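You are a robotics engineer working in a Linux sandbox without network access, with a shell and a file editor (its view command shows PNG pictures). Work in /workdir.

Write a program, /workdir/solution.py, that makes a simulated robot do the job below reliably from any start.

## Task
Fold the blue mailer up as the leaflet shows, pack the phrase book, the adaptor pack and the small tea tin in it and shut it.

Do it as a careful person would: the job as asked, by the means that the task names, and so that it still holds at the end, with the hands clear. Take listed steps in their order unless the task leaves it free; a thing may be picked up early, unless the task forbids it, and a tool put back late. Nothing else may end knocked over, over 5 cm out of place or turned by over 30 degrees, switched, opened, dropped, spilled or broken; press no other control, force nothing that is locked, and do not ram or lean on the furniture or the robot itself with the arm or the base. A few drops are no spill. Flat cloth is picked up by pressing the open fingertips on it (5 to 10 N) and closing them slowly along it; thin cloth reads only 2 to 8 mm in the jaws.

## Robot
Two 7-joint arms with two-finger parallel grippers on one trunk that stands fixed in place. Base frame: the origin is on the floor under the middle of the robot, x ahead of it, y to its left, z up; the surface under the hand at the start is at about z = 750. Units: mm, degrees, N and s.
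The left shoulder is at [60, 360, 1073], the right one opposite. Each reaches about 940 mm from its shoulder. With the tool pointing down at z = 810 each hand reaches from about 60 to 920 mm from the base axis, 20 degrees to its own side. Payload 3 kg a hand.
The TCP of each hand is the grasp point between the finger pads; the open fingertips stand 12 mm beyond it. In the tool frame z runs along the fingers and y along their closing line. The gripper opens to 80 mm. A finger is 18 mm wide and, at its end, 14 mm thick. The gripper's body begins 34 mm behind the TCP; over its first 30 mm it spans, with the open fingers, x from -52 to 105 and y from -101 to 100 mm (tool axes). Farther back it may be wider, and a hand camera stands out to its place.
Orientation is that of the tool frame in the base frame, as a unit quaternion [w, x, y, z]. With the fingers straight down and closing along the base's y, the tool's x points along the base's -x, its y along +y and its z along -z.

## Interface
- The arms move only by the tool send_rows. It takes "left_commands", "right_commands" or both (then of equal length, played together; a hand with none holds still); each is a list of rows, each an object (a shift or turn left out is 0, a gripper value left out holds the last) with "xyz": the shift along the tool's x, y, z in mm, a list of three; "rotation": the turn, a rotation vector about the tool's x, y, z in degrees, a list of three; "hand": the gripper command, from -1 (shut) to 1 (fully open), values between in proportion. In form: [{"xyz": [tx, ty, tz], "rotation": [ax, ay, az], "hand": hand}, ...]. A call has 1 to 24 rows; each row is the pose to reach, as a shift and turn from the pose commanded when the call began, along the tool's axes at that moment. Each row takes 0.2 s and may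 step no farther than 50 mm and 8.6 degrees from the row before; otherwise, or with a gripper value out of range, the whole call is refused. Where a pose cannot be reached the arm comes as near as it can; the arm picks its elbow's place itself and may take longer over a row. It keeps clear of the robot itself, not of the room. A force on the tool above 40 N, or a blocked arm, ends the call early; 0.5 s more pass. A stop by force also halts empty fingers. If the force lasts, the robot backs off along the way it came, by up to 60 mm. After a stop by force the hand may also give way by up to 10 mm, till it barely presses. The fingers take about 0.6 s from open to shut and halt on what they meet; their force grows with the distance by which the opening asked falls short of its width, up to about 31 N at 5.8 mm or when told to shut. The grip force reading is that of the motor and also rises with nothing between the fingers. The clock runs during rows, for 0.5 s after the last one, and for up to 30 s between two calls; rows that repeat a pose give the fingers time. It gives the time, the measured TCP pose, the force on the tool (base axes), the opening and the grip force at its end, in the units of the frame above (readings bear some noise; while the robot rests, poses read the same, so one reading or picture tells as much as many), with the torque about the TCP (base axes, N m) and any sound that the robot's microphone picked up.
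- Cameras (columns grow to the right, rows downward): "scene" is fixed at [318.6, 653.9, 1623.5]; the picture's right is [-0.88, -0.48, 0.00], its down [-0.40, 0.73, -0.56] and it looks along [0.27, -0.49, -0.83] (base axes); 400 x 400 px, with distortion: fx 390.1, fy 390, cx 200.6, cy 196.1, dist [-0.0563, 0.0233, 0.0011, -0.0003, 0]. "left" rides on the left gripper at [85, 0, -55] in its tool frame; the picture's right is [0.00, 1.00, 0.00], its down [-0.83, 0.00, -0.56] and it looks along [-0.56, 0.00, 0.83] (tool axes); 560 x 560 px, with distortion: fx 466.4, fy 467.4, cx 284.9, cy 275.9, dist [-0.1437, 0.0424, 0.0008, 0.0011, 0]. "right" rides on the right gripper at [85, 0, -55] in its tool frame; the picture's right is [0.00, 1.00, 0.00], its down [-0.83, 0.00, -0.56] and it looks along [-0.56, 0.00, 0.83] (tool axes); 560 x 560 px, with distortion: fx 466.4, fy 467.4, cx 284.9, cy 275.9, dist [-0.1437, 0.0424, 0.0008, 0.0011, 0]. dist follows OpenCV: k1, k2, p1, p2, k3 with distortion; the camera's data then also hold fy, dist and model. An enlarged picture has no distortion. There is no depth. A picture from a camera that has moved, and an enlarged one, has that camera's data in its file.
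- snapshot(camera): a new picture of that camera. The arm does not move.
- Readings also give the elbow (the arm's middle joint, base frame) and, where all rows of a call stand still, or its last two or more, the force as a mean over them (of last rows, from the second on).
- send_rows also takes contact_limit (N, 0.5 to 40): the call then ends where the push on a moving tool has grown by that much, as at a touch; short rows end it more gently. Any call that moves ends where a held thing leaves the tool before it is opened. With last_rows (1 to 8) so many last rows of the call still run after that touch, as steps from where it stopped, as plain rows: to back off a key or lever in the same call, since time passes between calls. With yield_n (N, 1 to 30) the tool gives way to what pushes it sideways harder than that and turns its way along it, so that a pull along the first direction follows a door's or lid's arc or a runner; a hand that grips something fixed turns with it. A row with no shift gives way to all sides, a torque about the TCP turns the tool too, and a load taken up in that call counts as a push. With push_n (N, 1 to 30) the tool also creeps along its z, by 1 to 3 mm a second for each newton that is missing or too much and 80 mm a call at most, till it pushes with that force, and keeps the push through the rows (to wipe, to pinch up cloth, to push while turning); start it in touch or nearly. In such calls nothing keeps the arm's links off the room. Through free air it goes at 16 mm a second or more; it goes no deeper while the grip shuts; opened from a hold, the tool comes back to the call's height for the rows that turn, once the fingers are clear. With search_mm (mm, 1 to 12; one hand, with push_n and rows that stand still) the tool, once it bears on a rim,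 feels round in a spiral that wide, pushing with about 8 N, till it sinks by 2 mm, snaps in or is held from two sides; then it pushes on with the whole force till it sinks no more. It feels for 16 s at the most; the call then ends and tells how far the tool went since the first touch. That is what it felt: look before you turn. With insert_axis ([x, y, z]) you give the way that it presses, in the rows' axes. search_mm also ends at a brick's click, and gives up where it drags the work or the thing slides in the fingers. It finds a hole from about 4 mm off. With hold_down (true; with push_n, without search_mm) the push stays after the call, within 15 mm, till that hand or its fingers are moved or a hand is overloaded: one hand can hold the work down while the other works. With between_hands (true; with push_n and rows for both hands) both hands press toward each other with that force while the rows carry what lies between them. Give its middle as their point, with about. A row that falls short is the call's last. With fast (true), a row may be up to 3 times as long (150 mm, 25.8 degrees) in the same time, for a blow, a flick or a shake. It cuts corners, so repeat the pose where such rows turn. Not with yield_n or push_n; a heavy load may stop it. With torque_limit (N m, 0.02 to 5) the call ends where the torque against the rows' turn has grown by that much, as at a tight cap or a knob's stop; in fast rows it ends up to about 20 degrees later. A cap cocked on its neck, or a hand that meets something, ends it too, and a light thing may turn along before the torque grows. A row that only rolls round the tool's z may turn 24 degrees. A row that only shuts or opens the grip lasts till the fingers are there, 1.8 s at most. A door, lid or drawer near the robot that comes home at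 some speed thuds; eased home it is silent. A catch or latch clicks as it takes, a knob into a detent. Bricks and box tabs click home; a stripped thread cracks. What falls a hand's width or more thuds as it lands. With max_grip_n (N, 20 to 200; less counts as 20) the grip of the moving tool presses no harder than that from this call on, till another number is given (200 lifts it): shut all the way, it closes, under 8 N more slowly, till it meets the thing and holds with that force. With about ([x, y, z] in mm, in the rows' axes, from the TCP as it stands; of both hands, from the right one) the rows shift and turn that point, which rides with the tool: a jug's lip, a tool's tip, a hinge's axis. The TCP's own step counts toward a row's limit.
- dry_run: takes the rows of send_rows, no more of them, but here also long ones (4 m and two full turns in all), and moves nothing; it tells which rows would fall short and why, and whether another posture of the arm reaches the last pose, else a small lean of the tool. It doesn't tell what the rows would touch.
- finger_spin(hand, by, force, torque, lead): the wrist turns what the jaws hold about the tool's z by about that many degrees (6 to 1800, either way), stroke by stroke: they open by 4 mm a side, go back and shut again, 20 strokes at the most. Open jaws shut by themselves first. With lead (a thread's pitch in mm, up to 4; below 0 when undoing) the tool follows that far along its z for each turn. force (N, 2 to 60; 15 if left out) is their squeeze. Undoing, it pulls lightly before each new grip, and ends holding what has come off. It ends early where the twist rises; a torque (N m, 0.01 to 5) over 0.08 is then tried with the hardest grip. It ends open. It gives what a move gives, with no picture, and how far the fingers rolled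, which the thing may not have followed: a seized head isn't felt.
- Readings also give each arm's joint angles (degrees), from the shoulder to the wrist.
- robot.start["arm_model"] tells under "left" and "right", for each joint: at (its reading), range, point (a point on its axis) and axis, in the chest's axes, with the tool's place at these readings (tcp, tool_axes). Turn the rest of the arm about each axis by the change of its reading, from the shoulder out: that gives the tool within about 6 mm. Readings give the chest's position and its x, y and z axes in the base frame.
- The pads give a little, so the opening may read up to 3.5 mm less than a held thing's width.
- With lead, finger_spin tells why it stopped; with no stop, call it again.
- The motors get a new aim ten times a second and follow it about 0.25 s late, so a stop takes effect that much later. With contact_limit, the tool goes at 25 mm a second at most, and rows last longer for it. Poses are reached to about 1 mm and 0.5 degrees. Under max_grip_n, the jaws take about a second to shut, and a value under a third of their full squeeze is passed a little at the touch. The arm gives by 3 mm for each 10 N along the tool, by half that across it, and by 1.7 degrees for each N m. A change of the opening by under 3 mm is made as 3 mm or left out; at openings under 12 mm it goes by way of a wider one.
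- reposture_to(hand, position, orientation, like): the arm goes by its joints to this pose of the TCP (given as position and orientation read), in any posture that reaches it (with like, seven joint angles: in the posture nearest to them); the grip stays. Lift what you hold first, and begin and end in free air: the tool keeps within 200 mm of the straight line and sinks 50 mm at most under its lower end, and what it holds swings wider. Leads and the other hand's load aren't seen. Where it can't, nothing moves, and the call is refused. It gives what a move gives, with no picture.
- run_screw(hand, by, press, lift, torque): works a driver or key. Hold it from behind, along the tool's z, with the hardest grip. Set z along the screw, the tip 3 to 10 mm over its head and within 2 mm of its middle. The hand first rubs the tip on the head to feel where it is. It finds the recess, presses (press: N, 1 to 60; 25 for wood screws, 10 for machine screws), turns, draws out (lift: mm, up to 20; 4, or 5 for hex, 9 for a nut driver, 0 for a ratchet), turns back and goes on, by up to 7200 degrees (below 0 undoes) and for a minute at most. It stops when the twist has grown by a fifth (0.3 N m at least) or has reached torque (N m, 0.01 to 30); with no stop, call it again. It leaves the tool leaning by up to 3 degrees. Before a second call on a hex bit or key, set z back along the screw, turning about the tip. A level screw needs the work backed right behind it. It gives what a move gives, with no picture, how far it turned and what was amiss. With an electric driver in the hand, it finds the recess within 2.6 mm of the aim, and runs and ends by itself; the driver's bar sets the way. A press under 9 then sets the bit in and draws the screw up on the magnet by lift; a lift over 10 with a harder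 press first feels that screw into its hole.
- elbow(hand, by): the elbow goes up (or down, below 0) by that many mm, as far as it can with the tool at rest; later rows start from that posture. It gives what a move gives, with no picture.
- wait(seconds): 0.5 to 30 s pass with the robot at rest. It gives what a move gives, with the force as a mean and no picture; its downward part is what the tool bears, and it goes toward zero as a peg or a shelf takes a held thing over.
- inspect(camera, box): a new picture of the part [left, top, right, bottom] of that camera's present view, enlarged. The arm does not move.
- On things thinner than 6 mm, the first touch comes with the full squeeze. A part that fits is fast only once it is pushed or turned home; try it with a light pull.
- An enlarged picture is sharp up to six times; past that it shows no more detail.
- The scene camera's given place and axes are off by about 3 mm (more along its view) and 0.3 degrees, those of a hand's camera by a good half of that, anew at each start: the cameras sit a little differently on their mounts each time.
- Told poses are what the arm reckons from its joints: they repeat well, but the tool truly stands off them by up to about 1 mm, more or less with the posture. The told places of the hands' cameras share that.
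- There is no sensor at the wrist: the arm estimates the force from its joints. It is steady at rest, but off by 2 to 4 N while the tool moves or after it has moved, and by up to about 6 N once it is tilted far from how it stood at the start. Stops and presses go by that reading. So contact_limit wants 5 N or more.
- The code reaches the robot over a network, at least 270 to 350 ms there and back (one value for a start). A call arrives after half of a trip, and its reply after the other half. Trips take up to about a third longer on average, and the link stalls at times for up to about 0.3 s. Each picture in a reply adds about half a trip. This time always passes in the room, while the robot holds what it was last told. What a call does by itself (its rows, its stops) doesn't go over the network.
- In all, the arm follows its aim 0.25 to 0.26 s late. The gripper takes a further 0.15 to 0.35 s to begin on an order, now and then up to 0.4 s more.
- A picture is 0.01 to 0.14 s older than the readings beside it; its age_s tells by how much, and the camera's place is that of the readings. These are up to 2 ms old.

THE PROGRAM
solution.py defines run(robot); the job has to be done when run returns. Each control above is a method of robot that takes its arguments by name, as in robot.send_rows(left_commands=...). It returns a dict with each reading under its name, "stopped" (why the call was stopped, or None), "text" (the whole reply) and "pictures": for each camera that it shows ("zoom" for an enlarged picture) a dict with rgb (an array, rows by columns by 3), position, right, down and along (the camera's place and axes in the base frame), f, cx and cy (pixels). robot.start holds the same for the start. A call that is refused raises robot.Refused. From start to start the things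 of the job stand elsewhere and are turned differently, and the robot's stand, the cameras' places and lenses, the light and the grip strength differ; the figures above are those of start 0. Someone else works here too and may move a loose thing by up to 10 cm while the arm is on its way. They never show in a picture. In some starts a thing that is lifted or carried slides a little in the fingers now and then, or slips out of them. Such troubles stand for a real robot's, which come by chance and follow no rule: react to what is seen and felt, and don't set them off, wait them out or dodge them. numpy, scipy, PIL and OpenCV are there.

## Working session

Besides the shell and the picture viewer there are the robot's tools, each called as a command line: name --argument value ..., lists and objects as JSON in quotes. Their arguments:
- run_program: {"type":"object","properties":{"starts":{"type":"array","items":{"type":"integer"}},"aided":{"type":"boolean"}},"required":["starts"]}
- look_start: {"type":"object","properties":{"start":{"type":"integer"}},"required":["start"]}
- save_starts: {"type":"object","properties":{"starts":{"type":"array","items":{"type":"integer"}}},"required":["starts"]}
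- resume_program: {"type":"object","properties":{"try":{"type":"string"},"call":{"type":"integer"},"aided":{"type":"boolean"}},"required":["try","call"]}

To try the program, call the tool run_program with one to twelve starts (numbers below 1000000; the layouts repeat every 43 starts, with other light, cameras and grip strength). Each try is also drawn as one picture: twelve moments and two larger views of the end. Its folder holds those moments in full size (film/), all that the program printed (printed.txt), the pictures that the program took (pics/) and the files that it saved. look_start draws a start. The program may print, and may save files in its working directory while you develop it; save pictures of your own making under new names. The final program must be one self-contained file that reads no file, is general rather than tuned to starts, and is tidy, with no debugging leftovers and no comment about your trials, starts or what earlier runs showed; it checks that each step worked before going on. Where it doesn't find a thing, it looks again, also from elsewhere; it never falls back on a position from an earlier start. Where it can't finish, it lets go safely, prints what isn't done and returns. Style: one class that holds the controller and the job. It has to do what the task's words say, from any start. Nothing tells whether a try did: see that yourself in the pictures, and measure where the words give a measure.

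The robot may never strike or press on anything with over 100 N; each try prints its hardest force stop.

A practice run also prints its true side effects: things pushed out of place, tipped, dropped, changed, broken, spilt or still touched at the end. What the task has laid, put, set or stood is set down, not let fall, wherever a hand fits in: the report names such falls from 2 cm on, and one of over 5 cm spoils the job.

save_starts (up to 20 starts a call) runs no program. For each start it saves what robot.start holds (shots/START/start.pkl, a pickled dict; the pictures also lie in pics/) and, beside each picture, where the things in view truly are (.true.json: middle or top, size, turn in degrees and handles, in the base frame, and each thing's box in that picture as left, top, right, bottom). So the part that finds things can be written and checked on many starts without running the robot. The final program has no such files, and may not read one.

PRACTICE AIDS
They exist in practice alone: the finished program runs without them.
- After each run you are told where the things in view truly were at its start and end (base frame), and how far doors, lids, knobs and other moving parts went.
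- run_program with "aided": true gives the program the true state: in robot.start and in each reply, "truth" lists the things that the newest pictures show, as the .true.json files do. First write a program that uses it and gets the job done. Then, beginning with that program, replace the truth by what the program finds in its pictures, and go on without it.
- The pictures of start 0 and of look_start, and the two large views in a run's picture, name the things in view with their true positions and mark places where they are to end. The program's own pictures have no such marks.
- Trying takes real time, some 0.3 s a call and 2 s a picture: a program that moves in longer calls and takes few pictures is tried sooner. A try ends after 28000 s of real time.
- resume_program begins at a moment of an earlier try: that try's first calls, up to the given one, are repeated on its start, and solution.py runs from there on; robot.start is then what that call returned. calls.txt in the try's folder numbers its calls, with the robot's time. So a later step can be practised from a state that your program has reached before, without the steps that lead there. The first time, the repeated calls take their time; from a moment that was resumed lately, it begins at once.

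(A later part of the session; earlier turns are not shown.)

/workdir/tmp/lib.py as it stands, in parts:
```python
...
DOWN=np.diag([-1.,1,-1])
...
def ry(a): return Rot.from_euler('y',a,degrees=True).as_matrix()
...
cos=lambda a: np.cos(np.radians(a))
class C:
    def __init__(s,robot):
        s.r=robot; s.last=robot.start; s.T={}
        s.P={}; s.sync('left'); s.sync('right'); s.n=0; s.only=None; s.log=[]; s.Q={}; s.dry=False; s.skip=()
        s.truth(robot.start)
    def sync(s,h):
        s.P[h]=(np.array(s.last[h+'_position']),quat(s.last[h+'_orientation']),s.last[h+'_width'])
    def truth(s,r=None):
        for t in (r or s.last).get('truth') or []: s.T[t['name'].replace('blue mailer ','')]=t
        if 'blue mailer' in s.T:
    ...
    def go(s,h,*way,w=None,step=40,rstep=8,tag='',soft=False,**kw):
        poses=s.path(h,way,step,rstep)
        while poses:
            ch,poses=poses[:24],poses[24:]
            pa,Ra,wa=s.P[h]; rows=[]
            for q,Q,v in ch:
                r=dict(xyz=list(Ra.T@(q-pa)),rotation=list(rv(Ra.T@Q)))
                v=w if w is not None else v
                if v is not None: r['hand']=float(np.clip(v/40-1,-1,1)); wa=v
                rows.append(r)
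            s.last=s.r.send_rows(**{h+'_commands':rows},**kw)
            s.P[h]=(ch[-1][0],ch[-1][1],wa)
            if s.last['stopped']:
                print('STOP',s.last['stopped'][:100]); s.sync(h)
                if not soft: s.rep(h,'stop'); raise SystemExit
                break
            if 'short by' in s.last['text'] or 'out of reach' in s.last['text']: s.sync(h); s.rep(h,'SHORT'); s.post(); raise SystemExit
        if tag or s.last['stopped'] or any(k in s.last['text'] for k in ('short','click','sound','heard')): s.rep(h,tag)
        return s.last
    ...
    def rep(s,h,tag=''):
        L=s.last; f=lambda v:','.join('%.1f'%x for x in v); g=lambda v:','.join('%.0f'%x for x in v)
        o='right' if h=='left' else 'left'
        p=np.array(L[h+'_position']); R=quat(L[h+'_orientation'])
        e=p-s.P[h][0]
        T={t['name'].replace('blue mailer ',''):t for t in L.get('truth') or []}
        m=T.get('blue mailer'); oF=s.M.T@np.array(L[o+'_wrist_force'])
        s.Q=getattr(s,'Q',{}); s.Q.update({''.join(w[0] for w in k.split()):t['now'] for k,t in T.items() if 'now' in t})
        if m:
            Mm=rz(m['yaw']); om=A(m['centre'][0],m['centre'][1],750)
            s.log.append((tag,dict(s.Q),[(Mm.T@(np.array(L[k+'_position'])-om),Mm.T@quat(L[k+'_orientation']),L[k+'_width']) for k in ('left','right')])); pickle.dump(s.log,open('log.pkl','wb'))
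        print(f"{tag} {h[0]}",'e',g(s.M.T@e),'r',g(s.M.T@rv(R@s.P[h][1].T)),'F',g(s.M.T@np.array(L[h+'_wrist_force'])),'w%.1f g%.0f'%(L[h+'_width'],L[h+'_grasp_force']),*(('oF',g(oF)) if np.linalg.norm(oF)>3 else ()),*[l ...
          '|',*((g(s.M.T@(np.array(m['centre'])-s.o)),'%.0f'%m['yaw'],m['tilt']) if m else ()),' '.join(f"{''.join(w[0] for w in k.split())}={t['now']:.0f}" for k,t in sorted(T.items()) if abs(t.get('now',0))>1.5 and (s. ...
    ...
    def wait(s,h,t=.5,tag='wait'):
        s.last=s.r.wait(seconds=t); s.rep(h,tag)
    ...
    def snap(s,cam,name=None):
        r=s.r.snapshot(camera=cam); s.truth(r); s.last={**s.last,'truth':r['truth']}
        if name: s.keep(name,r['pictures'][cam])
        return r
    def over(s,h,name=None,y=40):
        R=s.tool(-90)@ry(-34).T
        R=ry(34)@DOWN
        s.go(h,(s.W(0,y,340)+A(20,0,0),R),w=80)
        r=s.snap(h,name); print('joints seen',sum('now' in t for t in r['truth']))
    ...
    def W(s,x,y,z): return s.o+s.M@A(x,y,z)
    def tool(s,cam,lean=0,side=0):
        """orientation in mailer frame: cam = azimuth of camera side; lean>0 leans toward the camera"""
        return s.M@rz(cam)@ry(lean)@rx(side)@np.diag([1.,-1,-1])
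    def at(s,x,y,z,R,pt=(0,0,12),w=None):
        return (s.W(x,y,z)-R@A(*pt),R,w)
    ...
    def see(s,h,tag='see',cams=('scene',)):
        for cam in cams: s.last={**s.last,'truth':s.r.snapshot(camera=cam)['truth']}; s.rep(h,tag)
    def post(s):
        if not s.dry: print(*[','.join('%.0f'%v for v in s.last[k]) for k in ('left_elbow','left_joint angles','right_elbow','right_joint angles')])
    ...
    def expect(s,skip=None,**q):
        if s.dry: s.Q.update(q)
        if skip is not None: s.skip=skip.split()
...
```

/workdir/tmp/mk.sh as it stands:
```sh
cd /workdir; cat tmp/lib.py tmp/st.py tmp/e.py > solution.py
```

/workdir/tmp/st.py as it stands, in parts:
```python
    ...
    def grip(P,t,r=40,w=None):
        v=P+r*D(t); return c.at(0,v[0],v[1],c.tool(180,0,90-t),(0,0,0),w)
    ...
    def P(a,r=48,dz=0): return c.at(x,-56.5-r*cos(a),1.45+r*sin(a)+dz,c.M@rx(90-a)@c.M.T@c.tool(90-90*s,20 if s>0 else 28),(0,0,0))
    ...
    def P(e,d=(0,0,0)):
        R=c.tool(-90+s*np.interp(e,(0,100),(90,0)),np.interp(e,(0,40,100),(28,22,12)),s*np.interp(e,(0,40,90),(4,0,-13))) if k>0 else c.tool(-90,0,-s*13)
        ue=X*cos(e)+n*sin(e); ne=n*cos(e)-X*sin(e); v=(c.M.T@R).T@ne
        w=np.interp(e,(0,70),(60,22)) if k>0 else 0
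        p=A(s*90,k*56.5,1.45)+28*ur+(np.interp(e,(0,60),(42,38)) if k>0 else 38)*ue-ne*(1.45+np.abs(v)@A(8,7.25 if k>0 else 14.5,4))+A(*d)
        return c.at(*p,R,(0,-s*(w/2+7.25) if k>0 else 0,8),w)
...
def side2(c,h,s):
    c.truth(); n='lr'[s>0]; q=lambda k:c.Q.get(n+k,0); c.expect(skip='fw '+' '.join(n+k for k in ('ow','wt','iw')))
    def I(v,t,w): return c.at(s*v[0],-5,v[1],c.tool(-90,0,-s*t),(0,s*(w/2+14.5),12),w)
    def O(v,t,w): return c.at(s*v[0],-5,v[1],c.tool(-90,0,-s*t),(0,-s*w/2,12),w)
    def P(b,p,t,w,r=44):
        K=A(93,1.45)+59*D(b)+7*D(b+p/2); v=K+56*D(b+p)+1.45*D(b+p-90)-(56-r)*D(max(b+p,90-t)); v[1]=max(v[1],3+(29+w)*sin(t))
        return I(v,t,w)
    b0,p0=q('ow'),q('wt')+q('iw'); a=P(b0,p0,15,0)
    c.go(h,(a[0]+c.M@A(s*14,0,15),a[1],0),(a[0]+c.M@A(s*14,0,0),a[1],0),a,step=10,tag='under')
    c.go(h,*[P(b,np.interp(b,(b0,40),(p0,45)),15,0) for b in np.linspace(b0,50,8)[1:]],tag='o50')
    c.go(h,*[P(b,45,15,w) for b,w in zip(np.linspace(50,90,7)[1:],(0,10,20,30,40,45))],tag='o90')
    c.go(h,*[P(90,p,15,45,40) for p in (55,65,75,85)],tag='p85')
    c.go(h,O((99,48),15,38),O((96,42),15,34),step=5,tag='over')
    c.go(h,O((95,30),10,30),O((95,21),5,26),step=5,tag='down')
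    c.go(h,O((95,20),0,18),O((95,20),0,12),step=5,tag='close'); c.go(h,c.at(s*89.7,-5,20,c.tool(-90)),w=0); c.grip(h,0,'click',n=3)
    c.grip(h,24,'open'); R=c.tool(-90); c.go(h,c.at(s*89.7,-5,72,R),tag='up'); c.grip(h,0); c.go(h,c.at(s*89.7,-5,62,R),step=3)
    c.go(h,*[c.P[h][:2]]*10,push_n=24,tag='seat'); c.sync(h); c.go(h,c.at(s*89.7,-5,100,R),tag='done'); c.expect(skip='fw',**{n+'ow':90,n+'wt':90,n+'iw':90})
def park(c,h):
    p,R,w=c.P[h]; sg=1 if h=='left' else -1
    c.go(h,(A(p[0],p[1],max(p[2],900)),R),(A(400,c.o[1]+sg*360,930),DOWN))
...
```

resume_program --try "057_start18" --call 137 --aided true

```text
start 18: the program ran to its end; ended at 379 s after 32 calls; force stops 1, the hardest at 48 N; side effects: gift box front is still touched; gift box right roll is still touched; gift box right inner is still touched; picture: runs/061_start18/film.png
truly, at the start (base frame, mm): blue mailer middle [481.0, 73.0, 751.0], turned 8.0 degrees; phrase book middle [441.0, -316.0, 762.0], turned 159.0 degrees; blue mailer inside top [480.0, 77.0, 753.0], turned 8.0 degrees; adaptor pack middle [480.0, -229.0, 763.0], turned 152.0 degrees; small tea tin middle [514.0, -154.0, 762.0], turned 156.0 degrees; gift tray middle [473.0, -245.0, 754.0], turned 156.0 degrees; blue mailer right back ear middle [583.0, 173.0, 751.0], turned to 0.0 degrees (shut 90.0, open 0.0); blue mailer back wall middle [469.0, 158.0, 751.0], turned to -0.0 degrees (shut 90.0, open 0.0); blue mailer right outer wall middle [602.0, 90.0, 751.0], turned to -0.0 degrees (shut 90.0, open 0.0); blue mailer right lid wing middle [559.0, 256.0, 751.0], turned to 0.0 degrees (shut 90.0, open 0.0); blue mailer right wall top middle [634.0, 95.0, 751.0], turned to 0.0 degrees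 (shut 90.0, open 0.0); blue mailer lid middle [457.0, 241.0, 751.0], turned to -0.0 degrees (shut 90.0, open 0.0); blue mailer right inner wall middle [666.0, 100.0, 751.0], turned to 0.0 degrees (shut 90.0, open 0.0); blue mailer right front ear middle [607.0, 6.0, 751.0], turned to -0.0 degrees (shut 90.0, open 0.0); blue mailer front wall middle [493.0, -12.0, 751.0], turned to 0.0 degrees (shut 90.0, open 0.0); leaflet middle [818.0, 230.0, 883.0], turned -90.0 degrees
truly, at the end (base frame, mm): blue mailer middle [473.0, 191.0, 751.0], turned -87.0 degrees; blue mailer inside top [477.0, 191.0, 753.0], turned -87.0 degrees; blue mailer right inner wall middle [477.0, 130.0, 818.0], turned to 3.2 degrees (shut 90.0, open 0.0); blue mailer right wall top middle [478.0, 99.0, 810.0], turned to 75.9 degrees (shut 90.0, open 0.0); blue mailer left front ear middle [436.0, 279.0, 780.0], turned to 89.5 degrees (shut 90.0, open 0.0); blue mailer right outer wall middle [478.0, 97.0, 781.0], turned to 88.0 degrees (shut 90.0, open 0.0); blue mailer right front ear middle [446.0, 99.0, 780.0], turned to 89.3 degrees (shut 90.0, open 0.0); blue mailer right back ear middle [510.0, 103.0, 780.0], turned to 89.3 degrees (shut 90.0, open 0.0); blue mailer left wall top middle [469.0, 281.0, 810.0], turned to 86.3 degrees (shut 90.0, open 0.0); blue mailer left inner wall middle [469.0, 277.0, 781.0], turned to 93.0 degrees (shut 90.0, open 0.0); blue mailer front wall middle [416.0, 188.0, 780.0], turned to 88.3 degrees (shut 90.0, open 0.0); blue mailer left outer wall middle [469.0, 285.0, 781.0], turned to 89.5 degrees (shut 90.0, open 0.0); blue mailer right lid wing middle [553.0, 92.0, 863.0], turned to -1.2 degrees (shut 90.0, open 0.0); blue mailer back wall middle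 [530.0, 194.0, 781.0], turned to 88.9 degrees (shut 90.0, open 0.0); blue mailer lid middle [547.0, 195.0, 862.0], turned to -16.2 degrees (shut 90.0, open 0.0); blue mailer left lid wing middle [542.0, 298.0, 863.0], turned to 0.0 degrees (shut 90.0, open 0.0)
truly, parts that move: blue mailer right back ear turns from 90 (shut) to 0 (open) degrees: 0 at the start, -1.9 to 139.5 on the way, 89.3 at the end; blue mailer back wall turns from 90 (shut) to 0 (open) degrees: -0 at the start, -0 to 89.8 on the way, 88.9 at the end; blue mailer right outer wall turns from 90 (shut) to 0 (open) degrees: -0 at the start, -0 to 88 on the way, 88 at the end; blue mailer right lid wing turns from 90 (shut) to 0 (open) degrees: 0 at the start, -1.2 to 0 on the way, -1.2 at the end; blue mailer right wall top turns from 90 (shut) to 0 (open) degrees: 0 at the start, 0 to 84.9 on the way, 75.9 at the end; blue mailer lid turns from 90 (shut) to 0 (open) degrees: -0 at the start, -22.1 to -0 on the way, -16.2 at the end; blue mailer right inner wall turns from 90 (shut) to 0 (open) degrees: 0 at the start, 0 to 14.2 on the way, 3.2 at the end; blue mailer right front ear turns from 90 (shut) to 0 (open) degrees: -0 at the start, -0.7 to 141.9 on the way, 89.3 at the end
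fw=88 l=-16
bear l e 0,-1,4 r -0,-0,-0 F 1,-3,15 w2.9 g32 | 1,-1,2 -87 0 bw=90 fw=88 l=-16
187,302,1368 37,11,-21,155,86,30,-153 248,-377,1340 -28,26,60,140,-1,14,-61
see r e 0,-0,0 r 0,0,0 F 1,2,-0 w29.8 g0 oF 1,-3,15 | 1,-1,2 -87 0 bw=90 fw=88 l=-16
near r e 1,-1,-1 r -0,0,-0 F 1,1,-0 w59.8 g0 oF 1,-2,14 | 0,0,2 -87 0 bw=90 fw=88
by r e 0,-0,0 r -0,-0,-0 F 2,2,-0 w59.8 g0 oF 2,-2,15 | 0,0,2 -87 0 bw=90 fw=88
rbe r e 1,-0,1 r 0,0,0 F 1,0,-1 w21.8 g1 oF 3,-1,14 | -1,1,2 -87 0 bw=90 fw=89 l=-16 rbe=140
 r e 1,-0,0 r 0,0,0 F 1,0,-1 w21.8 g0 oF 2,-0,14 | -1,1,2 -87 0 bw=90 fw=89 l=-16 rbe=139
rel r e 0,-1,-0 r -0,-0,0 F 1,1,-0 w21.8 g0 oF 2,-1,14 | -1,1,2 -87 0 bw=90 fw=89 l=-16 rbe=81
by r e 0,-0,1 r -0,-0,0 F 1,1,-1 w0.0 g25 oF 2,-1,15 | 0,0,2 -87 1 bw=90 fw=89 l=-16 rbe=81
rfe r e 1,-0,1 r -0,-0,0 F 1,1,-0 w0.0 g25 oF 1,0,14 | -1,1,2 -86 1 bw=90 fw=89 l=-16 rbe=81 rfe=142
 r e 1,-0,1 r -0,-0,0 F 1,1,-0 w0.0 g25 oF 0,0,14 | -1,0,2 -87 1 bw=90 fw=89 l=-16 rbe=81 rfe=141
rel r e 0,-1,0 r 0,-0,-0 F 1,1,-0 w0.0 g25 oF -1,1,14 | 0,0,2 -87 1 bw=90 fw=89 rbe=81 rfe=83
188,302,1368 36,11,-21,155,86,30,-153 162,-230,1355 56,16,-9,132,28,25,21
push r e 2,-1,0 r -0,-0,-0 F 4,1,-1 w0.0 g25 oF 0,0,14 | 0,0,2 -87 1 bw=90 fw=89 l=-16 rbe=81 rfe=83
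p30 r e 3,-1,0 r -0,-0,-0 F 6,1,0 w0.0 g25 oF -1,1,13 | 0,0,2 -87 1 bw=90 fw=89 rbe=81 rfe=83 riw=13 row=9 rwt=13
p70 r e 1,-0,1 r -0,0,-0 F 4,2,2 w0.0 g25 oF -0,0,14 | -1,0,2 -87 0 bw=90 fw=88 rbe=81 rfe=83 riw=14 row=5 rwt=58
 r e 1,-0,1 r -0,0,-0 F 3,2,2 w0.0 g25 oF -0,0,14 | -1,0,2 -87 0 bw=90 fw=88 rbe=81 rfe=83 riw=13 row=5 rwt=59
off r e 1,-1,1 r -0,0,-0 F 0,1,-1 w0.0 g25 oF -0,0,15 | 0,0,2 -87 0 bw=90 fw=88 l=-16 rbe=81 rfe=83 rwt=29
under r e 1,-1,0 r -0,-0,0 F 2,2,-1 w0.0 g25 oF 0,0,14 | 0,0,2 -87 0 bw=90 fw=88 l=-16 rbe=81 rfe=83 rwt=29
o50 r e 1,-0,0 r -0,-0,-0 F 2,0,-1 w0.0 g25 oF 1,0,14 | 0,0,2 -87 0 bw=89 fw=88 rbe=84 rfe=83 riw=8 row=38 rwt=53
o90 r e 1,-1,1 r -0,-0,-0 F 1,2,1 w44.7 g0 oF -0,-0,14 | 0,0,2 -87 0 bw=89 fw=88 l=-16 rbe=88 rfe=88 riw=9 row=76 rwt=56
p85 r e 1,-0,4 r -0,-0,-0 F 3,-4,8 w44.7 g0 oF -1,1,13 | 0,0,1 -87 0 bw=89 fw=88 l=-16 rbe=88 rfe=88 riw=7 row=74 rwt=85
over r e -2,-0,19 r 0,-0,-0 F 4,-9,35 w33.2 g0 oF -1,2,12 | 0,0,1 -87 0 bw=89 fw=88 l=-16 rbe=89 rfe=89 riw=2 row=87 rwt=84
STOP stopped in row 2 (right hand): the force on the tool passed its limit at 48 N (the readings are from
stop r e 0,0,0 r 0,0,0 F 2,-1,2 w34.2 g0 | -1,0,2 -87 0 bw=89 fw=88 l=-16 rbe=89 rfe=89 riw=3 row=86 rwt=78
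```

```bash
cd /workdir; python3 - <<'E'
s=open('tmp/st.py').read()
s=s.replace("""(0,10,20,30,40,45))],tag='o90')
    c.go(h,*[P(90,p,15,45,40) for p in (55,65,75,85)],tag='p85')
    c.go(h,O((99,48),15,38),O((96,42),15,34),step=5,tag='over')""","""(0,10,20,30,40,50))],tag='o90')
    c.go(h,*[P(90,p,15,w,36) for p,w in ((50,56),(56,62),(64,62),(72,62),(80,62),(85,62))],tag='p85')
    c.go(h,*[O((x,z),15,w) for x,z,w in ((122,49,57),(117,48,52),(112,48,47),(107,48,42),(102,48,38),(99,48,34))],tag='in')
    c.go(h,O((96,42),15,32),step=3,tag='over')""")
open('tmp/st.py','w').write(s)
E
cat > tmp/e.py <<'E'
def run(robot):
    c=C(robot); c.only='fw bw l rfe rbe row rwt riw rlw'.split()
    c.see('right',cams=('right',))
    side2(c,'right',1); c.post(); c.grip('left',26); p,R,w=c.P['left']; c.go('left',(p-70*R[:,2],R)); c.wait('left',3); park(c,'left'); c.over('right','box'); c.see('right',cams=('right','scene'))
E
sh tmp/mk.sh; tail -12 runs/061_start18/calls.txt; grep -n "" runs/061_start18/printed.txt | head -5
```

```text
158 358.1 s send_rows
159 359.7 s send_rows
160 362.1 s send_rows
161 364.6 s send_rows
162 366.4 s wait
163 368.1 s send_rows
164 370.4 s send_rows
165 372.6 s send_rows
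166 374.6 s send_rows
167 376.3 s send_rows
168 377.9 s send_rows
169 379.1 s send_rows
1:see l e 0,0,0 r 0,0,0 F 2,1,3 w0.0 g24 | 0,0,1 -87 0 fw=88 l=-16
2:99,371,1397 35,-9,-22,163,58,28,-127 248,-377,1340 -28,26,60,140,-1,14,-61
3:clamp l e 0,-1,0 r -0,-0,-0 F 1,-0,2 w2.9 g32 | 1,-1,2 -87 0 bw=90 fw=88 l=-16
4:bear l e 0,-1,4 r -0,-0,-0 F 1,-3,15 w2.9 g32 | 1,-1,2 -87 0 bw=90 fw=88 l=-16
5:187,302,1368 37,11,-21,155,86,30,-153 248,-377,1340 -28,26,60,140,-1,14,-61
```

```bash
cd /workdir; python3 - <<'E'
s=open('tmp/lib.py').read()
s=s.replace("class C:\n","""class Count:
    def __init__(s,r): s.r=r; s.n=0; s.start=r.start; s.Refused=r.Refused
    def __getattr__(s,k):
        def f(**kw): s.n+=1; return getattr(s.r,k)(**kw)
        return f
class C:
""")
s=s.replace("s.r=robot; s.last","s.r=Count(robot); s.last")
s=s.replace('''print(f"{tag} {h[0]}",''','''print(f"+{s.r.n} {tag} {h[0]}",''')
open('tmp/lib.py','w').write(s)
E
sh tmp/mk.sh
```

```text
(no output)
```

resume_program --try "061_start18" --call 163 --aided true

```text
start 18: the program ran to its end; ended at 383 s after 8 calls; force stops 0; side effects: gift box front is still touched; gift box right inner is still touched; picture: runs/062_start18/film.png
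truly, at the start (base frame, mm): blue mailer middle [481.0, 73.0, 751.0], turned 8.0 degrees; phrase book middle [441.0, -316.0, 762.0], turned 159.0 degrees; blue mailer inside top [480.0, 77.0, 753.0], turned 8.0 degrees; adaptor pack middle [480.0, -229.0, 763.0], turned 152.0 degrees; small tea tin middle [514.0, -154.0, 762.0], turned 156.0 degrees; gift tray middle [473.0, -245.0, 754.0], turned 156.0 degrees; blue mailer right back ear middle [583.0, 173.0, 751.0], turned to 0.0 degrees (shut 90.0, open 0.0); blue mailer back wall middle [469.0, 158.0, 751.0], turned to -0.0 degrees (shut 90.0, open 0.0); blue mailer right outer wall middle [602.0, 90.0, 751.0], turned to -0.0 degrees (shut 90.0, open 0.0); blue mailer right lid wing middle [559.0, 256.0, 751.0], turned to 0.0 degrees (shut 90.0, open 0.0); blue mailer right wall top middle [634.0, 95.0, 751.0], turned to 0.0 degrees (shut 90.0, open 0.0); blue mailer lid middle [457.0, 241.0, 751.0], turned to -0.0 degrees (shut 90.0, open 0.0); blue mailer right inner wall middle [666.0, 100.0, 751.0], turned to 0.0 degrees (shut 90.0, open 0.0); blue mailer right front ear middle [607.0, 6.0, 751.0], turned to -0.0 degrees (shut 90.0, open 0.0); blue mailer front wall middle [493.0, -12.0, 751.0], turned to 0.0 degrees (shut 90.0, open 0.0); leaflet middle [818.0, 230.0, 883.0], turned -90.0 degrees
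truly, at the end (base frame, mm): blue mailer middle [473.0, 191.0, 752.0], turned -87.0 degrees; blue mailer inside top [477.0, 191.0, 753.0], turned -87.0 degrees; blue mailer right inner wall middle [477.0, 116.0, 783.0], turned to 58.4 degrees (shut 90.0, open 0.0); blue mailer right outer wall middle [478.0, 97.0, 781.0], turned to 88.8 degrees (shut 90.0, open 0.0); blue mailer right wall top middle [477.0, 100.0, 809.0], turned to 96.6 degrees (shut 90.0, open 0.0); blue mailer right front ear middle [445.0, 99.0, 780.0], turned to 89.4 degrees (shut 90.0, open 0.0); blue mailer left front ear middle [436.0, 279.0, 780.0], turned to 89.5 degrees (shut 90.0, open 0.0); blue mailer left wall top middle [468.0, 281.0, 810.0], turned to 86.3 degrees (shut 90.0, open 0.0); blue mailer left inner wall middle [468.0, 277.0, 781.0], turned to 93.0 degrees (shut 90.0, open 0.0); blue mailer front wall middle [415.0, 188.0, 780.0], turned to 88.3 degrees (shut 90.0, open 0.0); blue mailer left outer wall middle [468.0, 284.0, 781.0], turned to 89.5 degrees (shut 90.0, open 0.0); blue mailer back wall middle [530.0, 194.0, 781.0], turned to 88.9 degrees (shut 90.0, open 0.0); blue mailer right lid wing middle [553.0, 91.0, 863.0], turned to -1.2 degrees (shut 90.0, open 0.0); blue mailer lid middle [547.0, 194.0, 862.0], turned to -16.3 degrees (shut 90.0, open 0.0); blue mailer left lid wing middle [542.0, 298.0, 863.0], turned to 0.0 degrees (shut 90.0, open 0.0); blue mailer tuck flap middle [576.0, 196.0, 936.0], turned to -14.4 degrees (shut 90.0, open 0.0)
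truly, parts that move: blue mailer right back ear turns from 90 (shut) to 0 (open) degrees: 0 at the start, -1.9 to 139.5 on the way, 81.4 at the end; blue mailer back wall turns from 90 (shut) to 0 (open) degrees: -0 at the start, -0 to 89.8 on the way, 88.9 at the end; blue mailer right outer wall turns from 90 (shut) to 0 (open) degrees: -0 at the start, -0 to 88.9 on the way, 88.8 at the end; blue mailer right lid wing turns from 90 (shut) to 0 (open) degrees: 0 at the start, -1.2 to 0 on the way, -1.2 at the end; blue mailer right wall top turns from 90 (shut) to 0 (open) degrees: 0 at the start, 0 to 99 on the way, 96.6 at the end; blue mailer lid turns from 90 (shut) to 0 (open) degrees: -0 at the start, -22.1 to -0 on the way, -16.3 at the end; blue mailer right inner wall turns from 90 (shut) to 0 (open) degrees: 0 at the start, 0 to 60.4 on the way, 58.4 at the end; blue mailer right front ear turns from 90 (shut) to 0 (open) degrees: -0 at the start, -0 to 89.4 on the way, 89.4 at the end
+1 see r e 0,0,0 r 0,0,0 F 0,1,-1 w0.0 g25 oF -0,0,15 | 0,0,2 -87 0 bw=90 fw=88 l=-16 rwt=29
+2 under r e -1,0,-1 r 0,-0,0 F 2,2,-1 w0.0 g25 oF 0,0,14 | 0,0,2 -87 0 bw=90 fw=88 l=-16 rwt=29
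+3 o50 r e -1,0,-1 r 0,-0,-0 F 3,1,-1 w0.0 g25 oF 1,0,14 | 0,0,2 -87 0 bw=89 fw=88 l=-16 riw=8 row=39 rwt=53
+4 o90 r e -1,0,-1 r -0,-1,0 F 2,2,1 w49.6 g0 oF 0,-1,15 | 0,0,2 -87 0 bw=89 fw=88 l=-16 riw=9 row=78 rwt=56
+5 p85 r e -1,0,-1 r -0,-0,0 F 1,2,2 w61.9 g0 oF -0,-0,14 | 0,0,2 -87 0 bw=89 fw=88 l=-16 riw=11 row=73 rwt=89
+6 in r e -1,0,0 r 0,-0,0 F 2,1,2 w34.9 g2 oF -0,0,14 | 0,0,1 -87 0 bw=89 fw=88 l=-16 riw=9 row=85 rwt=94
+7 over r e -0,1,1 r 0,-0,-0 F 5,0,5 w32.1 g2 oF -0,0,14 | 0,0,1 -87 0 bw=89 fw=88 l=-16 riw=14 row=88 rwt=99
STOP stopped in row 6 (right hand): the held thing left the tool; the commanded pose is now the measured 
+8 stop r e 0,0,0 r 0,0,0 F -0,-0,2 w26.4 g1 | -1,0,2 -87 0 bw=89 fw=88 l=-16 riw=60 row=89 rwt=96
```

```bash
cd /workdir; python3 - <<'E'
s=open('tmp/lib.py').read()
s=s.replace("""            if s.last['stopped']:
                print('STOP',s.last['stopped'][:100]); s.sync(h)
""","""            if s.last['stopped'] and 'held thing left' in s.last['stopped'] and not soft:
                print('LEFT',s.last['stopped'][:30]); s.sync(h); poses=ch[int(s.last['stopped'].split('row ')[1].split()[0])-1:]+poses; continue
            if s.last['stopped']:
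                print('STOP',s.last['stopped'][:100]); s.sync(h)
""")
open('tmp/lib.py','w').write(s)
E
sh tmp/mk.sh
```

```text
(no output)
```

resume_program --try "061_start18" --call 163 --aided true

```text
start 18: the program ran to its end; ended at 412 s after 22 calls; force stops 0; side effects: none; picture: runs/063_start18/film.png
truly, at the start (base frame, mm): blue mailer middle [481.0, 73.0, 751.0], turned 8.0 degrees; phrase book middle [441.0, -316.0, 762.0], turned 159.0 degrees; blue mailer inside top [480.0, 77.0, 753.0], turned 8.0 degrees; adaptor pack middle [480.0, -229.0, 763.0], turned 152.0 degrees; small tea tin middle [514.0, -154.0, 762.0], turned 156.0 degrees; gift tray middle [473.0, -245.0, 754.0], turned 156.0 degrees; blue mailer right back ear middle [583.0, 173.0, 751.0], turned to 0.0 degrees (shut 90.0, open 0.0); blue mailer back wall middle [469.0, 158.0, 751.0], turned to -0.0 degrees (shut 90.0, open 0.0); blue mailer right outer wall middle [602.0, 90.0, 751.0], turned to -0.0 degrees (shut 90.0, open 0.0); blue mailer right lid wing middle [559.0, 256.0, 751.0], turned to 0.0 degrees (shut 90.0, open 0.0); blue mailer right wall top middle [634.0, 95.0, 751.0], turned to 0.0 degrees (shut 90.0, open 0.0); blue mailer lid middle [457.0, 241.0, 751.0], turned to -0.0 degrees (shut 90.0, open 0.0); blue mailer right inner wall middle [666.0, 100.0, 751.0], turned to 0.0 degrees (shut 90.0, open 0.0); blue mailer right front ear middle [607.0, 6.0, 751.0], turned to -0.0 degrees (shut 90.0, open 0.0); blue mailer front wall middle [493.0, -12.0, 751.0], turned to 0.0 degrees (shut 90.0, open 0.0); leaflet middle [818.0, 230.0, 883.0], turned -90.0 degrees
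truly, at the end (base frame, mm): blue mailer middle [473.0, 190.0, 751.0], turned -87.0 degrees; phrase book middle [441.0, -316.0, 762.0], turned 159.0 degrees; blue mailer inside top [477.0, 190.0, 753.0], turned -87.0 degrees; adaptor pack middle [480.0, -229.0, 763.0], turned 152.0 degrees; small tea tin middle [514.0, -154.0, 762.0], turned 156.0 degrees; blue mailer tuck flap middle [576.0, 195.0, 936.0], turned to -14.4 degrees (shut 90.0, open 0.0); blue mailer lid middle [546.0, 194.0, 862.0], turned to -16.2 degrees (shut 90.0, open 0.0); blue mailer right lid wing middle [552.0, 91.0, 863.0], turned to -1.2 degrees (shut 90.0, open 0.0); blue mailer left lid wing middle [542.0, 297.0, 863.0], turned to 0.0 degrees (shut 90.0, open 0.0); blue mailer right wall top middle [477.0, 100.0, 811.0], turned to 69.6 degrees (shut 90.0, open 0.0); blue mailer left wall top middle [468.0, 280.0, 810.0], turned to 86.3 degrees (shut 90.0, open 0.0); blue mailer back wall middle [530.0, 193.0, 781.0], turned to 88.9 degrees (shut 90.0, open 0.0); blue mailer right inner wall middle [477.0, 104.0, 783.0], turned to 108.7 degrees (shut 90.0, open 0.0); blue mailer right outer wall middle [477.0, 97.0, 781.0], turned to 89.8 degrees (shut 90.0, open 0.0); blue mailer left back ear middle [500.0, 282.0, 780.0], turned to 89.5 degrees (shut 90.0, open 0.0); blue mailer front wall middle [415.0, 187.0, 780.0], turned to 88.3 degrees (shut 90.0, open 0.0)
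truly, parts that move: blue mailer right back ear turns from 90 (shut) to 0 (open) degrees: 0 at the start, 0 to 81.4 on the way, 81.4 at the end; blue mailer back wall turns from 90 (shut) to 0 (open) degrees: -0 at the start, -0 to 89.8 on the way, 88.9 at the end; blue mailer right outer wall turns from 90 (shut) to 0 (open) degrees: -0 at the start, -0 to 90.4 on the way, 89.8 at the end; blue mailer right lid wing turns from 90 (shut) to 0 (open) degrees: 0 at the start, -1.2 to 0 on the way, -1.2 at the end; blue mailer right wall top turns from 90 (shut) to 0 (open) degrees: 0 at the start, 0 to 98.4 on the way, 69.6 at the end; blue mailer lid turns from 90 (shut) to 0 (open) degrees: -0 at the start, -16.3 to -0 on the way, -16.2 at the end; blue mailer right inner wall turns from 90 (shut) to 0 (open) degrees: 0 at the start, 0 to 109.8 on the way, 108.7 at the end; blue mailer right front ear turns from 90 (shut) to 0 (open) degrees: -0 at the start, -0 to 83 on the way, 83 at the end
+1 see r e 0,0,0 r 0,0,0 F 0,1,-1 w0.0 g25 oF -0,0,15 | 0,0,2 -87 0 bw=90 fw=88 l=-16 rwt=29
+2 under r e -1,0,-1 r 0,-0,0 F 2,2,-1 w0.0 g25 oF 0,0,14 | 0,0,2 -87 0 bw=90 fw=88 l=-16 rwt=29
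+3 o50 r e -1,1,-1 r 0,-0,-0 F 3,1,-0 w0.0 g25 oF 0,1,13 | 0,0,2 -87 0 bw=89 fw=88 l=-16 riw=8 row=39 rwt=53
+4 o90 r e -1,0,-1 r -0,-1,0 F 2,2,1 w49.6 g0 oF -0,0,14 | 0,0,2 -87 0 bw=89 fw=88 l=-16 riw=8 row=78 rwt=55
+5 p85 r e -1,0,-1 r -0,-0,0 F 1,2,2 w61.9 g0 oF -0,0,14 | 0,0,2 -87 0 bw=89 fw=88 l=-16 riw=11 row=73 rwt=89
+6 in r e -0,1,0 r 0,-0,0 F 2,3,1 w34.2 g1 oF -0,0,13 | -1,0,2 -87 0 bw=89 fw=88 l=-16 riw=10 row=85 rwt=95
+7 over r e -0,1,1 r 0,-0,0 F 4,2,5 w31.3 g2 oF -0,1,14 | -1,0,1 -87 0 bw=89 fw=88 l=-16 riw=14 row=88 rwt=98
+8 down r e -1,-0,-0 r 0,-1,0 F 1,0,3 w26.4 g2 oF -1,0,14 | -1,0,2 -87 0 bw=89 fw=88 l=-16 riw=57 row=89 rwt=98
+9 close r e -3,-0,1 r -0,0,0 F -2,-1,6 w18.7 g24 oF 2,1,13 | 1,-0,2 -87 0 bw=89 fw=88 l=-16 riw=85 row=90 rwt=81
+11 click r e 0,1,2 r -0,-0,0 F 3,-2,7 w9.2 g32 oF 0,1,12 | 0,0,1 -87 0 bw=89 fw=88 l=-16 riw=110 row=90 rwt=70
+12 open r e 1,1,2 r -0,-0,0 F 0,-0,0 w24.1 g0 oF 0,-0,12 | 0,0,2 -87 0 bw=89 fw=88 l=-16 riw=109 row=90 rwt=70
+13 up r e -1,-0,-2 r -0,-0,0 F 0,0,-1 w24.1 g0 oF -0,1,11 | 0,0,2 -87 0 bw=89 fw=88 l=-16 riw=109 row=90 rwt=70
+16 seat r e -2,-0,1 r 0,0,0 F 7,-6,24 w0.0 g24 oF -0,1,12 | 0,0,1 -87 0 bw=89 fw=88 l=-16 riw=109 row=90 rwt=69
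+17 done r e 1,-0,-12 r -0,-1,0 F 1,2,-0 w0.0 g24 oF -0,0,13 | 0,0,2 -87 0 bw=89 fw=88 l=-16 riw=109 row=90 rwt=70
188,302,1368 36,11,-21,155,86,30,-153 179,-161,1303 65,31,-18,112,14,40,36
+20 wait l e 1,-1,-4 r -0,0,-0 F 1,-0,1 w25.8 g0 | 0,0,1 -87 0 bw=89 fw=88 l=-16 riw=109 row=90 rwt=70
+22 SHORT r e 0,0,0 r 0,0,0 F 0,0,1 w79.6 g0 oF 2,0,3 right hand out of reach, approached as far as the arm can: row 6 (row 6: the arm is stretched; short by 6.0 mm and 1.0 degrees) | 0,0,1 -87 0 bw=89 fw=88 l=-16 riw=109 row=90 rwt=70
66,374,1399 -22,-13,-7,157,-3,36,-27 292,-143,1152 45,62,-8,26,26,114,46
```

```bash
cd /workdir; cat > tmp/e.py <<'E'
def run(robot):
    c=C(robot); c.only='fw bw l rfe rbe row rwt riw rlw'.split(); h='right'; s=1
    c.see('right',cams=('right',))
    def O(v,t,w): return c.at(s*v[0],-5,v[1],c.tool(-90,0,-s*t),(0,-s*w/2,12),w)
    c.go(h,O((95,22),0,18),step=5,tag='close'); c.go(h,c.at(s*89.7,-5,22,c.tool(-90)),c.at(s*89.7,-5,22,c.tool(-90)),w=10.5,tag='w10')
    for z in (19,16,13,10,7): c.go(h,c.at(s*89.7,-5,z,c.tool(-90)),step=1.5,tag='z%d'%z)
    c.go(h,c.at(s*89.7,-5,18,c.tool(-90)),step=3); c.grip(h,24,'open'); c.go(h,c.at(s*89.7,-5,90,c.tool(-90)),tag='up')
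E
sh tmp/mk.sh
```

```text
(no output)
```

resume_program --try "063_start18" --call 171 --aided true

```text
start 18: the program ran to its end; ended at 398 s after 11 calls; force stops 0; side effects: gift box front is still touched; picture: runs/064_start18/film.png
truly, at the start (base frame, mm): blue mailer middle [481.0, 73.0, 751.0], turned 8.0 degrees; phrase book middle [441.0, -316.0, 762.0], turned 159.0 degrees; blue mailer inside top [480.0, 77.0, 753.0], turned 8.0 degrees; adaptor pack middle [480.0, -229.0, 763.0], turned 152.0 degrees; small tea tin middle [514.0, -154.0, 762.0], turned 156.0 degrees; gift tray middle [473.0, -245.0, 754.0], turned 156.0 degrees; blue mailer right back ear middle [583.0, 173.0, 751.0], turned to 0.0 degrees (shut 90.0, open 0.0); blue mailer back wall middle [469.0, 158.0, 751.0], turned to -0.0 degrees (shut 90.0, open 0.0); blue mailer right outer wall middle [602.0, 90.0, 751.0], turned to -0.0 degrees (shut 90.0, open 0.0); blue mailer right lid wing middle [559.0, 256.0, 751.0], turned to 0.0 degrees (shut 90.0, open 0.0); blue mailer right wall top middle [634.0, 95.0, 751.0], turned to 0.0 degrees (shut 90.0, open 0.0); blue mailer lid middle [457.0, 241.0, 751.0], turned to -0.0 degrees (shut 90.0, open 0.0); blue mailer right inner wall middle [666.0, 100.0, 751.0], turned to 0.0 degrees (shut 90.0, open 0.0); blue mailer right front ear middle [607.0, 6.0, 751.0], turned to -0.0 degrees (shut 90.0, open 0.0); blue mailer front wall middle [493.0, -12.0, 751.0], turned to 0.0 degrees (shut 90.0, open 0.0); leaflet middle [818.0, 230.0, 883.0], turned -90.0 degrees
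truly, at the end (base frame, mm): blue mailer middle [473.0, 190.0, 752.0], turned -87.0 degrees; blue mailer inside top [477.0, 190.0, 753.0], turned -87.0 degrees; blue mailer left front ear middle [436.0, 278.0, 780.0], turned to 89.5 degrees (shut 90.0, open 0.0); blue mailer right wall top middle [477.0, 100.0, 810.0], turned to 78.5 degrees (shut 90.0, open 0.0); blue mailer left wall top middle [468.0, 280.0, 810.0], turned to 86.3 degrees (shut 90.0, open 0.0); blue mailer front wall middle [415.0, 187.0, 780.0], turned to 88.2 degrees (shut 90.0, open 0.0); blue mailer left outer wall middle [468.0, 283.0, 781.0], turned to 89.5 degrees (shut 90.0, open 0.0); blue mailer right inner wall middle [477.0, 104.0, 782.0], turned to 100.7 degrees (shut 90.0, open 0.0); blue mailer right outer wall middle [477.0, 97.0, 781.0], turned to 89.6 degrees (shut 90.0, open 0.0); blue mailer right front ear middle [445.0, 98.0, 780.0], turned to 89.5 degrees (shut 90.0, open 0.0); blue mailer right lid wing middle [552.0, 91.0, 863.0], turned to -1.2 degrees (shut 90.0, open 0.0); blue mailer lid middle [547.0, 194.0, 862.0], turned to -16.3 degrees (shut 90.0, open 0.0); blue mailer back wall middle [530.0, 193.0, 781.0], turned to 88.9 degrees (shut 90.0, open 0.0); blue mailer left lid wing middle [542.0, 297.0, 863.0], turned to 0.0 degrees (shut 90.0, open 0.0); blue mailer tuck flap middle [576.0, 195.0, 936.0], turned to -14.4 degrees (shut 90.0, open 0.0); leaflet middle [818.0, 230.0, 883.0], turned -90.0 degrees
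truly, parts that move: blue mailer right back ear turns from 90 (shut) to 0 (open) degrees: 0 at the start, 0 to 89.5 on the way, 89.5 at the end; blue mailer back wall turns from 90 (shut) to 0 (open) degrees: -0 at the start, -0 to 89.8 on the way, 88.9 at the end; blue mailer right outer wall turns from 90 (shut) to 0 (open) degrees: -0 at the start, -0 to 90.4 on the way, 89.6 at the end; blue mailer right lid wing turns from 90 (shut) to 0 (open) degrees: 0 at the start, -1.2 to 0 on the way, -1.2 at the end; blue mailer right wall top turns from 90 (shut) to 0 (open) degrees: 0 at the start, 0 to 98.4 on the way, 78.5 at the end; blue mailer lid turns from 90 (shut) to 0 (open) degrees: -0 at the start, -16.3 to -0 on the way, -16.3 at the end; blue mailer right inner wall turns from 90 (shut) to 0 (open) degrees: 0 at the start, 0 to 107.4 on the way, 100.7 at the end; blue mailer right front ear turns from 90 (shut) to 0 (open) degrees: -0 at the start, -0 to 90 on the way, 89.5 at the end
+1 see r e 0,0,0 r 0,0,0 F 1,0,3 w26.4 g2 oF -1,0,14 | 0,0,2 -87 0 bw=89 fw=88 l=-16 rfe=90 riw=57 row=89 rwt=98
+2 close r e -0,0,-0 r -0,1,-0 F -1,-2,0 w21.2 g12 oF 1,1,13 | 1,-0,2 -87 0 bw=89 fw=88 l=-16 rfe=89 riw=71 row=89 rwt=92
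+3 w10 r e -1,0,0 r -0,1,0 F -0,-1,2 w16.3 g22 oF 1,1,14 | 1,-0,2 -87 0 bw=89 fw=88 l=-16 rfe=89 riw=91 row=89 rwt=78
+4 z19 r e -1,0,4 r -0,1,-0 F 0,-3,10 w14.6 g18 oF 1,1,15 | 1,-0,1 -87 0 bw=89 fw=88 l=-16 rfe=90 riw=98 row=90 rwt=73
+5 z16 r e -1,0,7 r 0,1,-0 F 5,-6,18 w14.3 g16 oF 1,2,13 | 1,-0,1 -87 0 bw=89 fw=88 l=-16 rfe=90 riw=100 row=90 rwt=72
+6 z13 r e -1,1,9 r 0,0,0 F 6,-7,23 w14.3 g16 oF 1,2,13 | 1,-0,1 -87 0 bw=89 fw=88 l=-16 rfe=90 riw=100 row=90 rwt=71
+7 z10 r e -1,1,10 r 0,1,0 F 5,-5,24 w14.5 g16 oF 1,2,13 | 1,-0,1 -87 0 bw=89 fw=88 l=-16 rfe=90 riw=101 row=90 rwt=71
+8 z7 r e -1,2,11 r 0,1,0 F 6,-5,25 w14.6 g17 oF 1,2,13 | 1,-0,1 -87 0 bw=89 fw=88 l=-16 rfe=90 riw=101 row=90 rwt=71
+10 open r e -1,0,-1 r -0,0,-0 F 1,0,-0 w24.5 g0 oF -0,-0,14 | 1,-0,2 -87 0 bw=89 fw=88 l=-16 rfe=90 riw=101 row=90 rwt=78
+11 up r e -0,0,-1 r -0,0,-0 F 1,2,0 w24.5 g0 oF -1,1,13 | 1,-0,2 -87 0 bw=89 fw=88 l=-16 rfe=90 riw=101 row=90 rwt=78
```

```bash
cd /workdir; cat > tmp/e.py <<'E'
def run(robot):
    c=C(robot); c.only='fw bw l rfe rbe row rwt riw rlw'.split(); h='right'; s=1
    c.see('right',cams=('right',)); R=c.tool(-90)
    c.grip(h,0,'g20',max_grip_n=20)
    for z in (17,14,11,8,5): c.go(h,c.at(s*89.7,-5,z,R),step=1.5,tag='z%d'%z)
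    c.go(h,c.at(s*89.7,-5,18,R),step=3,tag='back'); c.grip(h,24,'open'); c.go(h,c.at(s*89.7,-5,72,R),tag='up'); c.grip(h,0)
    for z in (62,58,54,50): c.go(h,c.at(s*89.7,-5,z,R),step=2,tag='z%d'%z)
    c.go(h,c.at(s*89.7,-5,100,R),tag='done')
    c.grip('left',26); p,R,w=c.P['left']; c.go('left',(p-70*R[:,2],R)); c.wait('left',3); park(c,'left'); c.go(h,(c.W(0,-20,230),ry(34)@DOWN),w=80); c.snap(h,'box'); c.rep(h,'end')
E
sh tmp/mk.sh
```

```text
(no output)
```

resume_program --try "063_start18" --call 174 --aided true

```text
start 18: the program ran to its end; ended at 425 s after 22 calls; force stops 0; side effects: none; picture: runs/065_start18/film.png
truly, at the start (base frame, mm): blue mailer middle [481.0, 73.0, 751.0], turned 8.0 degrees; phrase book middle [441.0, -316.0, 762.0], turned 159.0 degrees; blue mailer inside top [480.0, 77.0, 753.0], turned 8.0 degrees; adaptor pack middle [480.0, -229.0, 763.0], turned 152.0 degrees; small tea tin middle [514.0, -154.0, 762.0], turned 156.0 degrees; gift tray middle [473.0, -245.0, 754.0], turned 156.0 degrees; blue mailer right back ear middle [583.0, 173.0, 751.0], turned to 0.0 degrees (shut 90.0, open 0.0); blue mailer back wall middle [469.0, 158.0, 751.0], turned to -0.0 degrees (shut 90.0, open 0.0); blue mailer right outer wall middle [602.0, 90.0, 751.0], turned to -0.0 degrees (shut 90.0, open 0.0); blue mailer right lid wing middle [559.0, 256.0, 751.0], turned to 0.0 degrees (shut 90.0, open 0.0); blue mailer right wall top middle [634.0, 95.0, 751.0], turned to 0.0 degrees (shut 90.0, open 0.0); blue mailer lid middle [457.0, 241.0, 751.0], turned to -0.0 degrees (shut 90.0, open 0.0); blue mailer right inner wall middle [666.0, 100.0, 751.0], turned to 0.0 degrees (shut 90.0, open 0.0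); blue mailer right front ear middle [607.0, 6.0, 751.0], turned to -0.0 degrees (shut 90.0, open 0.0); blue mailer front wall middle [493.0, -12.0, 751.0], turned to 0.0 degrees (shut 90.0, open 0.0); leaflet middle [818.0, 230.0, 883.0], turned -90.0 degrees
truly, at the end (base frame, mm): blue mailer middle [472.0, 190.0, 751.0], turned -87.0 degrees; phrase book middle [441.0, -316.0, 762.0], turned 159.0 degrees; blue mailer inside top [476.0, 190.0, 753.0], turned -87.0 degrees; adaptor pack middle [480.0, -229.0, 763.0], turned 152.0 degrees; small tea tin middle [514.0, -154.0, 762.0], turned 156.0 degrees; blue mailer tuck flap middle [575.0, 195.0, 936.0], turned to -14.4 degrees (shut 90.0, open 0.0); blue mailer lid middle [545.0, 194.0, 862.0], turned to -16.2 degrees (shut 90.0, open 0.0); blue mailer left lid wing middle [541.0, 297.0, 863.0], turned to 0.0 degrees (shut 90.0, open 0.0); blue mailer right lid wing middle [551.0, 91.0, 863.0], turned to -1.2 degrees (shut 90.0, open 0.0); blue mailer left wall top middle [468.0, 280.0, 810.0], turned to 86.3 degrees (shut 90.0, open 0.0); blue mailer right wall top middle [477.0, 100.0, 809.0], turned to 91.7 degrees (shut 90.0, open 0.0); blue mailer front wall middle [415.0, 187.0, 780.0], turned to 88.9 degrees (shut 90.0, open 0.0); blue mailer back wall middle [529.0, 193.0, 781.0], turned to 89.3 degrees (shut 90.0, open 0.0); blue mailer left inner wall middle [468.0, 277.0, 781.0], turned to 93.0 degrees (shut 90.0, open 0.0); blue mailer right inner wall middle [477.0, 104.0, 781.0], turned to 87.6 degrees (shut 90.0, open 0.0); blue mailer left front ear middle [436.0, 279.0, 780.0], turned to 89.5 degrees (shut 90.0, open 0.0)
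truly, parts that move: blue mailer right back ear turns from 90 (shut) to 0 (open) degrees: 0 at the start, 0 to 0 on the way, 0 at the end; blue mailer back wall turns from 90 (shut) to 0 (open) degrees: -0 at the start, -0 to 89.3 on the way, 89.3 at the end; blue mailer right outer wall turns from 90 (shut) to 0 (open) degrees: -0 at the start, -0 to 90.5 on the way, 89.5 at the end; blue mailer right lid wing turns from 90 (shut) to 0 (open) degrees: 0 at the start, -1.2 to 0 on the way, -1.2 at the end; blue mailer right wall top turns from 90 (shut) to 0 (open) degrees: 0 at the start, 0 to 98.3 on the way, 91.7 at the end; blue mailer lid turns from 90 (shut) to 0 (open) degrees: -0 at the start, -16.3 to -0 on the way, -16.2 at the end; blue mailer right inner wall turns from 90 (shut) to 0 (open) degrees: 0 at the start, 0 to 109.8 on the way, 87.6 at the end; blue mailer right front ear turns from 90 (shut) to 0 (open) degrees: -0 at the start, -0 to 90.1 on the way, 89.5 at the end
+1 see r e 0,0,0 r 0,0,0 F 3,-2,7 w9.2 g32 oF 0,1,12 | 0,0,1 -87 0 bw=89 fw=88 l=-16 rfe=90 riw=110 row=90 rwt=70
+2 g20 r e -0,0,0 r -0,0,0 F 3,-2,7 w9.4 g20 oF 0,1,12 | 0,0,1 -87 0 bw=89 fw=88 l=-16 rfe=90 riw=110 row=90 rwt=70
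+3 z17 r e 0,1,5 r -0,-0,0 F 9,-5,18 w9.4 g20 oF -0,1,11 | 0,0,1 -87 0 bw=89 fw=88 l=-16 rfe=90 riw=109 row=90 rwt=71
+4 z14 r e 0,1,7 r 0,-0,0 F 8,-4,23 w9.5 g20 oF -0,2,11 heard: click, click | 0,0,1 -87 0 bw=89 fw=88 l=-16 rfe=90 riw=100 row=90 rwt=80
+5 z11 r e 0,1,8 r 0,-0,0 F 9,-5,25 w9.5 g21 oF -0,2,11 | 0,0,1 -87 0 bw=89 fw=88 l=-16 rfe=90 riw=100 row=90 rwt=80
+6 z8 r e 0,2,8 r 0,-0,0 F 10,-4,25 w9.5 g20 oF -0,2,11 | -1,0,1 -87 0 bw=89 fw=88 l=-16 rfe=90 riw=100 row=90 rwt=80
+7 z5 r e 0,2,11 r 0,-0,0 F 12,-7,31 w9.4 g20 oF -1,2,11 | -1,0,1 -87 0 bw=89 fw=88 l=-16 rfe=90 riw=100 row=90 rwt=80
+8 back r e 0,1,-2 r 0,-0,0 F 3,2,3 w9.4 g20 oF -0,0,13 | 0,0,2 -87 0 bw=89 fw=88 l=-16 rfe=90 riw=100 row=90 rwt=80
+9 open r e -1,-0,-2 r 0,0,-0 F 2,1,2 w24.5 g0 oF -0,0,13 | 0,0,2 -87 0 bw=89 fw=88 l=-16 rfe=90 riw=99 row=90 rwt=81
+10 up r e -1,-1,-3 r 0,0,-0 F -0,2,-0 w24.5 g0 oF -1,0,12 | 0,0,2 -87 0 bw=89 fw=88 l=-16 rfe=90 riw=99 row=90 rwt=81
+12 z62 r e -1,-0,-0 r 0,0,-0 F 1,1,6 w0.9 g0 oF 0,0,12 | 0,0,1 -87 0 bw=89 fw=88 l=-16 rfe=90 riw=99 row=90 rwt=81
+13 z58 r e -2,-1,3 r 0,0,0 F 1,-1,13 w0.9 g0 oF -0,1,12 | 0,0,1 -87 0 bw=89 fw=88 l=-16 rfe=90 riw=97 row=90 rwt=83
+14 z54 r e -2,-1,7 r 0,0,0 F 3,-3,21 w0.9 g0 oF -0,1,11 | 0,0,1 -87 0 bw=89 fw=88 l=-16 rfe=90 riw=91 row=90 rwt=90
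+15 z50 r e -2,-0,11 r 0,0,0 F 6,-6,29 w0.9 g0 oF -0,2,11 | 0,0,1 -87 0 bw=89 fw=88 l=-16 rfe=90 riw=88 row=90 rwt=93
+16 done r e -1,-1,-3 r 0,0,-0 F 0,1,-1 w0.9 g0 oF -1,0,11 | 0,0,2 -87 0 bw=89 fw=88 l=-16 rfe=90 riw=88 row=90 rwt=92
+19 wait l e 0,-1,-4 r -0,0,-0 F 3,1,0 w25.8 g0 | -0,-1,1 -87 0 bw=89 fw=89 l=-16 rfe=90 riw=88 row=90 rwt=92
+22 end r e -2,-2,-2 r -0,-0,-0 F 1,0,2 w79.9 g0 | 0,0,1 -87 0 bw=89 fw=89 l=-16 rfe=90 riw=88 row=90 rwt=92
```

```bash
cd /workdir
python3 - <<'E'
s=open('tmp/st.py').read()
a=s.index("    c.go(h,O((95,20),0,18)"); b=s.index("def park")
s=s[:a]+"""    R=c.tool(-90); V=lambda z:c.at(s*89.7,-5,z,R)
    c.go(h,O((95,21),0,18),V(21),step=5,tag='close'); c.grip(h,0,'pinch',n=3,max_grip_n=200); c.grip(h,0,max_grip_n=20)
    c.go(h,V(9),step=1.5,tag='click'); c.go(h,V(20),step=3); c.grip(h,24,max_grip_n=200); c.go(h,V(72)); c.grip(h,0)
    c.go(h,V(62),V(53),step=2,tag='seat'); c.go(h,V(100),tag='done'); c.expect(skip='fw',**{n+'ow':90,n+'wt':90,n+'iw':90})
"""+s[b:]
open('tmp/st.py','w').write(s)
E
ls runs/065_start18; tail -2 runs/065_start18/calls.txt
```

```text
box.pkl
box.png
calls.txt
film
film.png
log.pkl
pics
printed.txt
solution.py
195 424.2 s send_rows
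196 424.5 s snapshot
```

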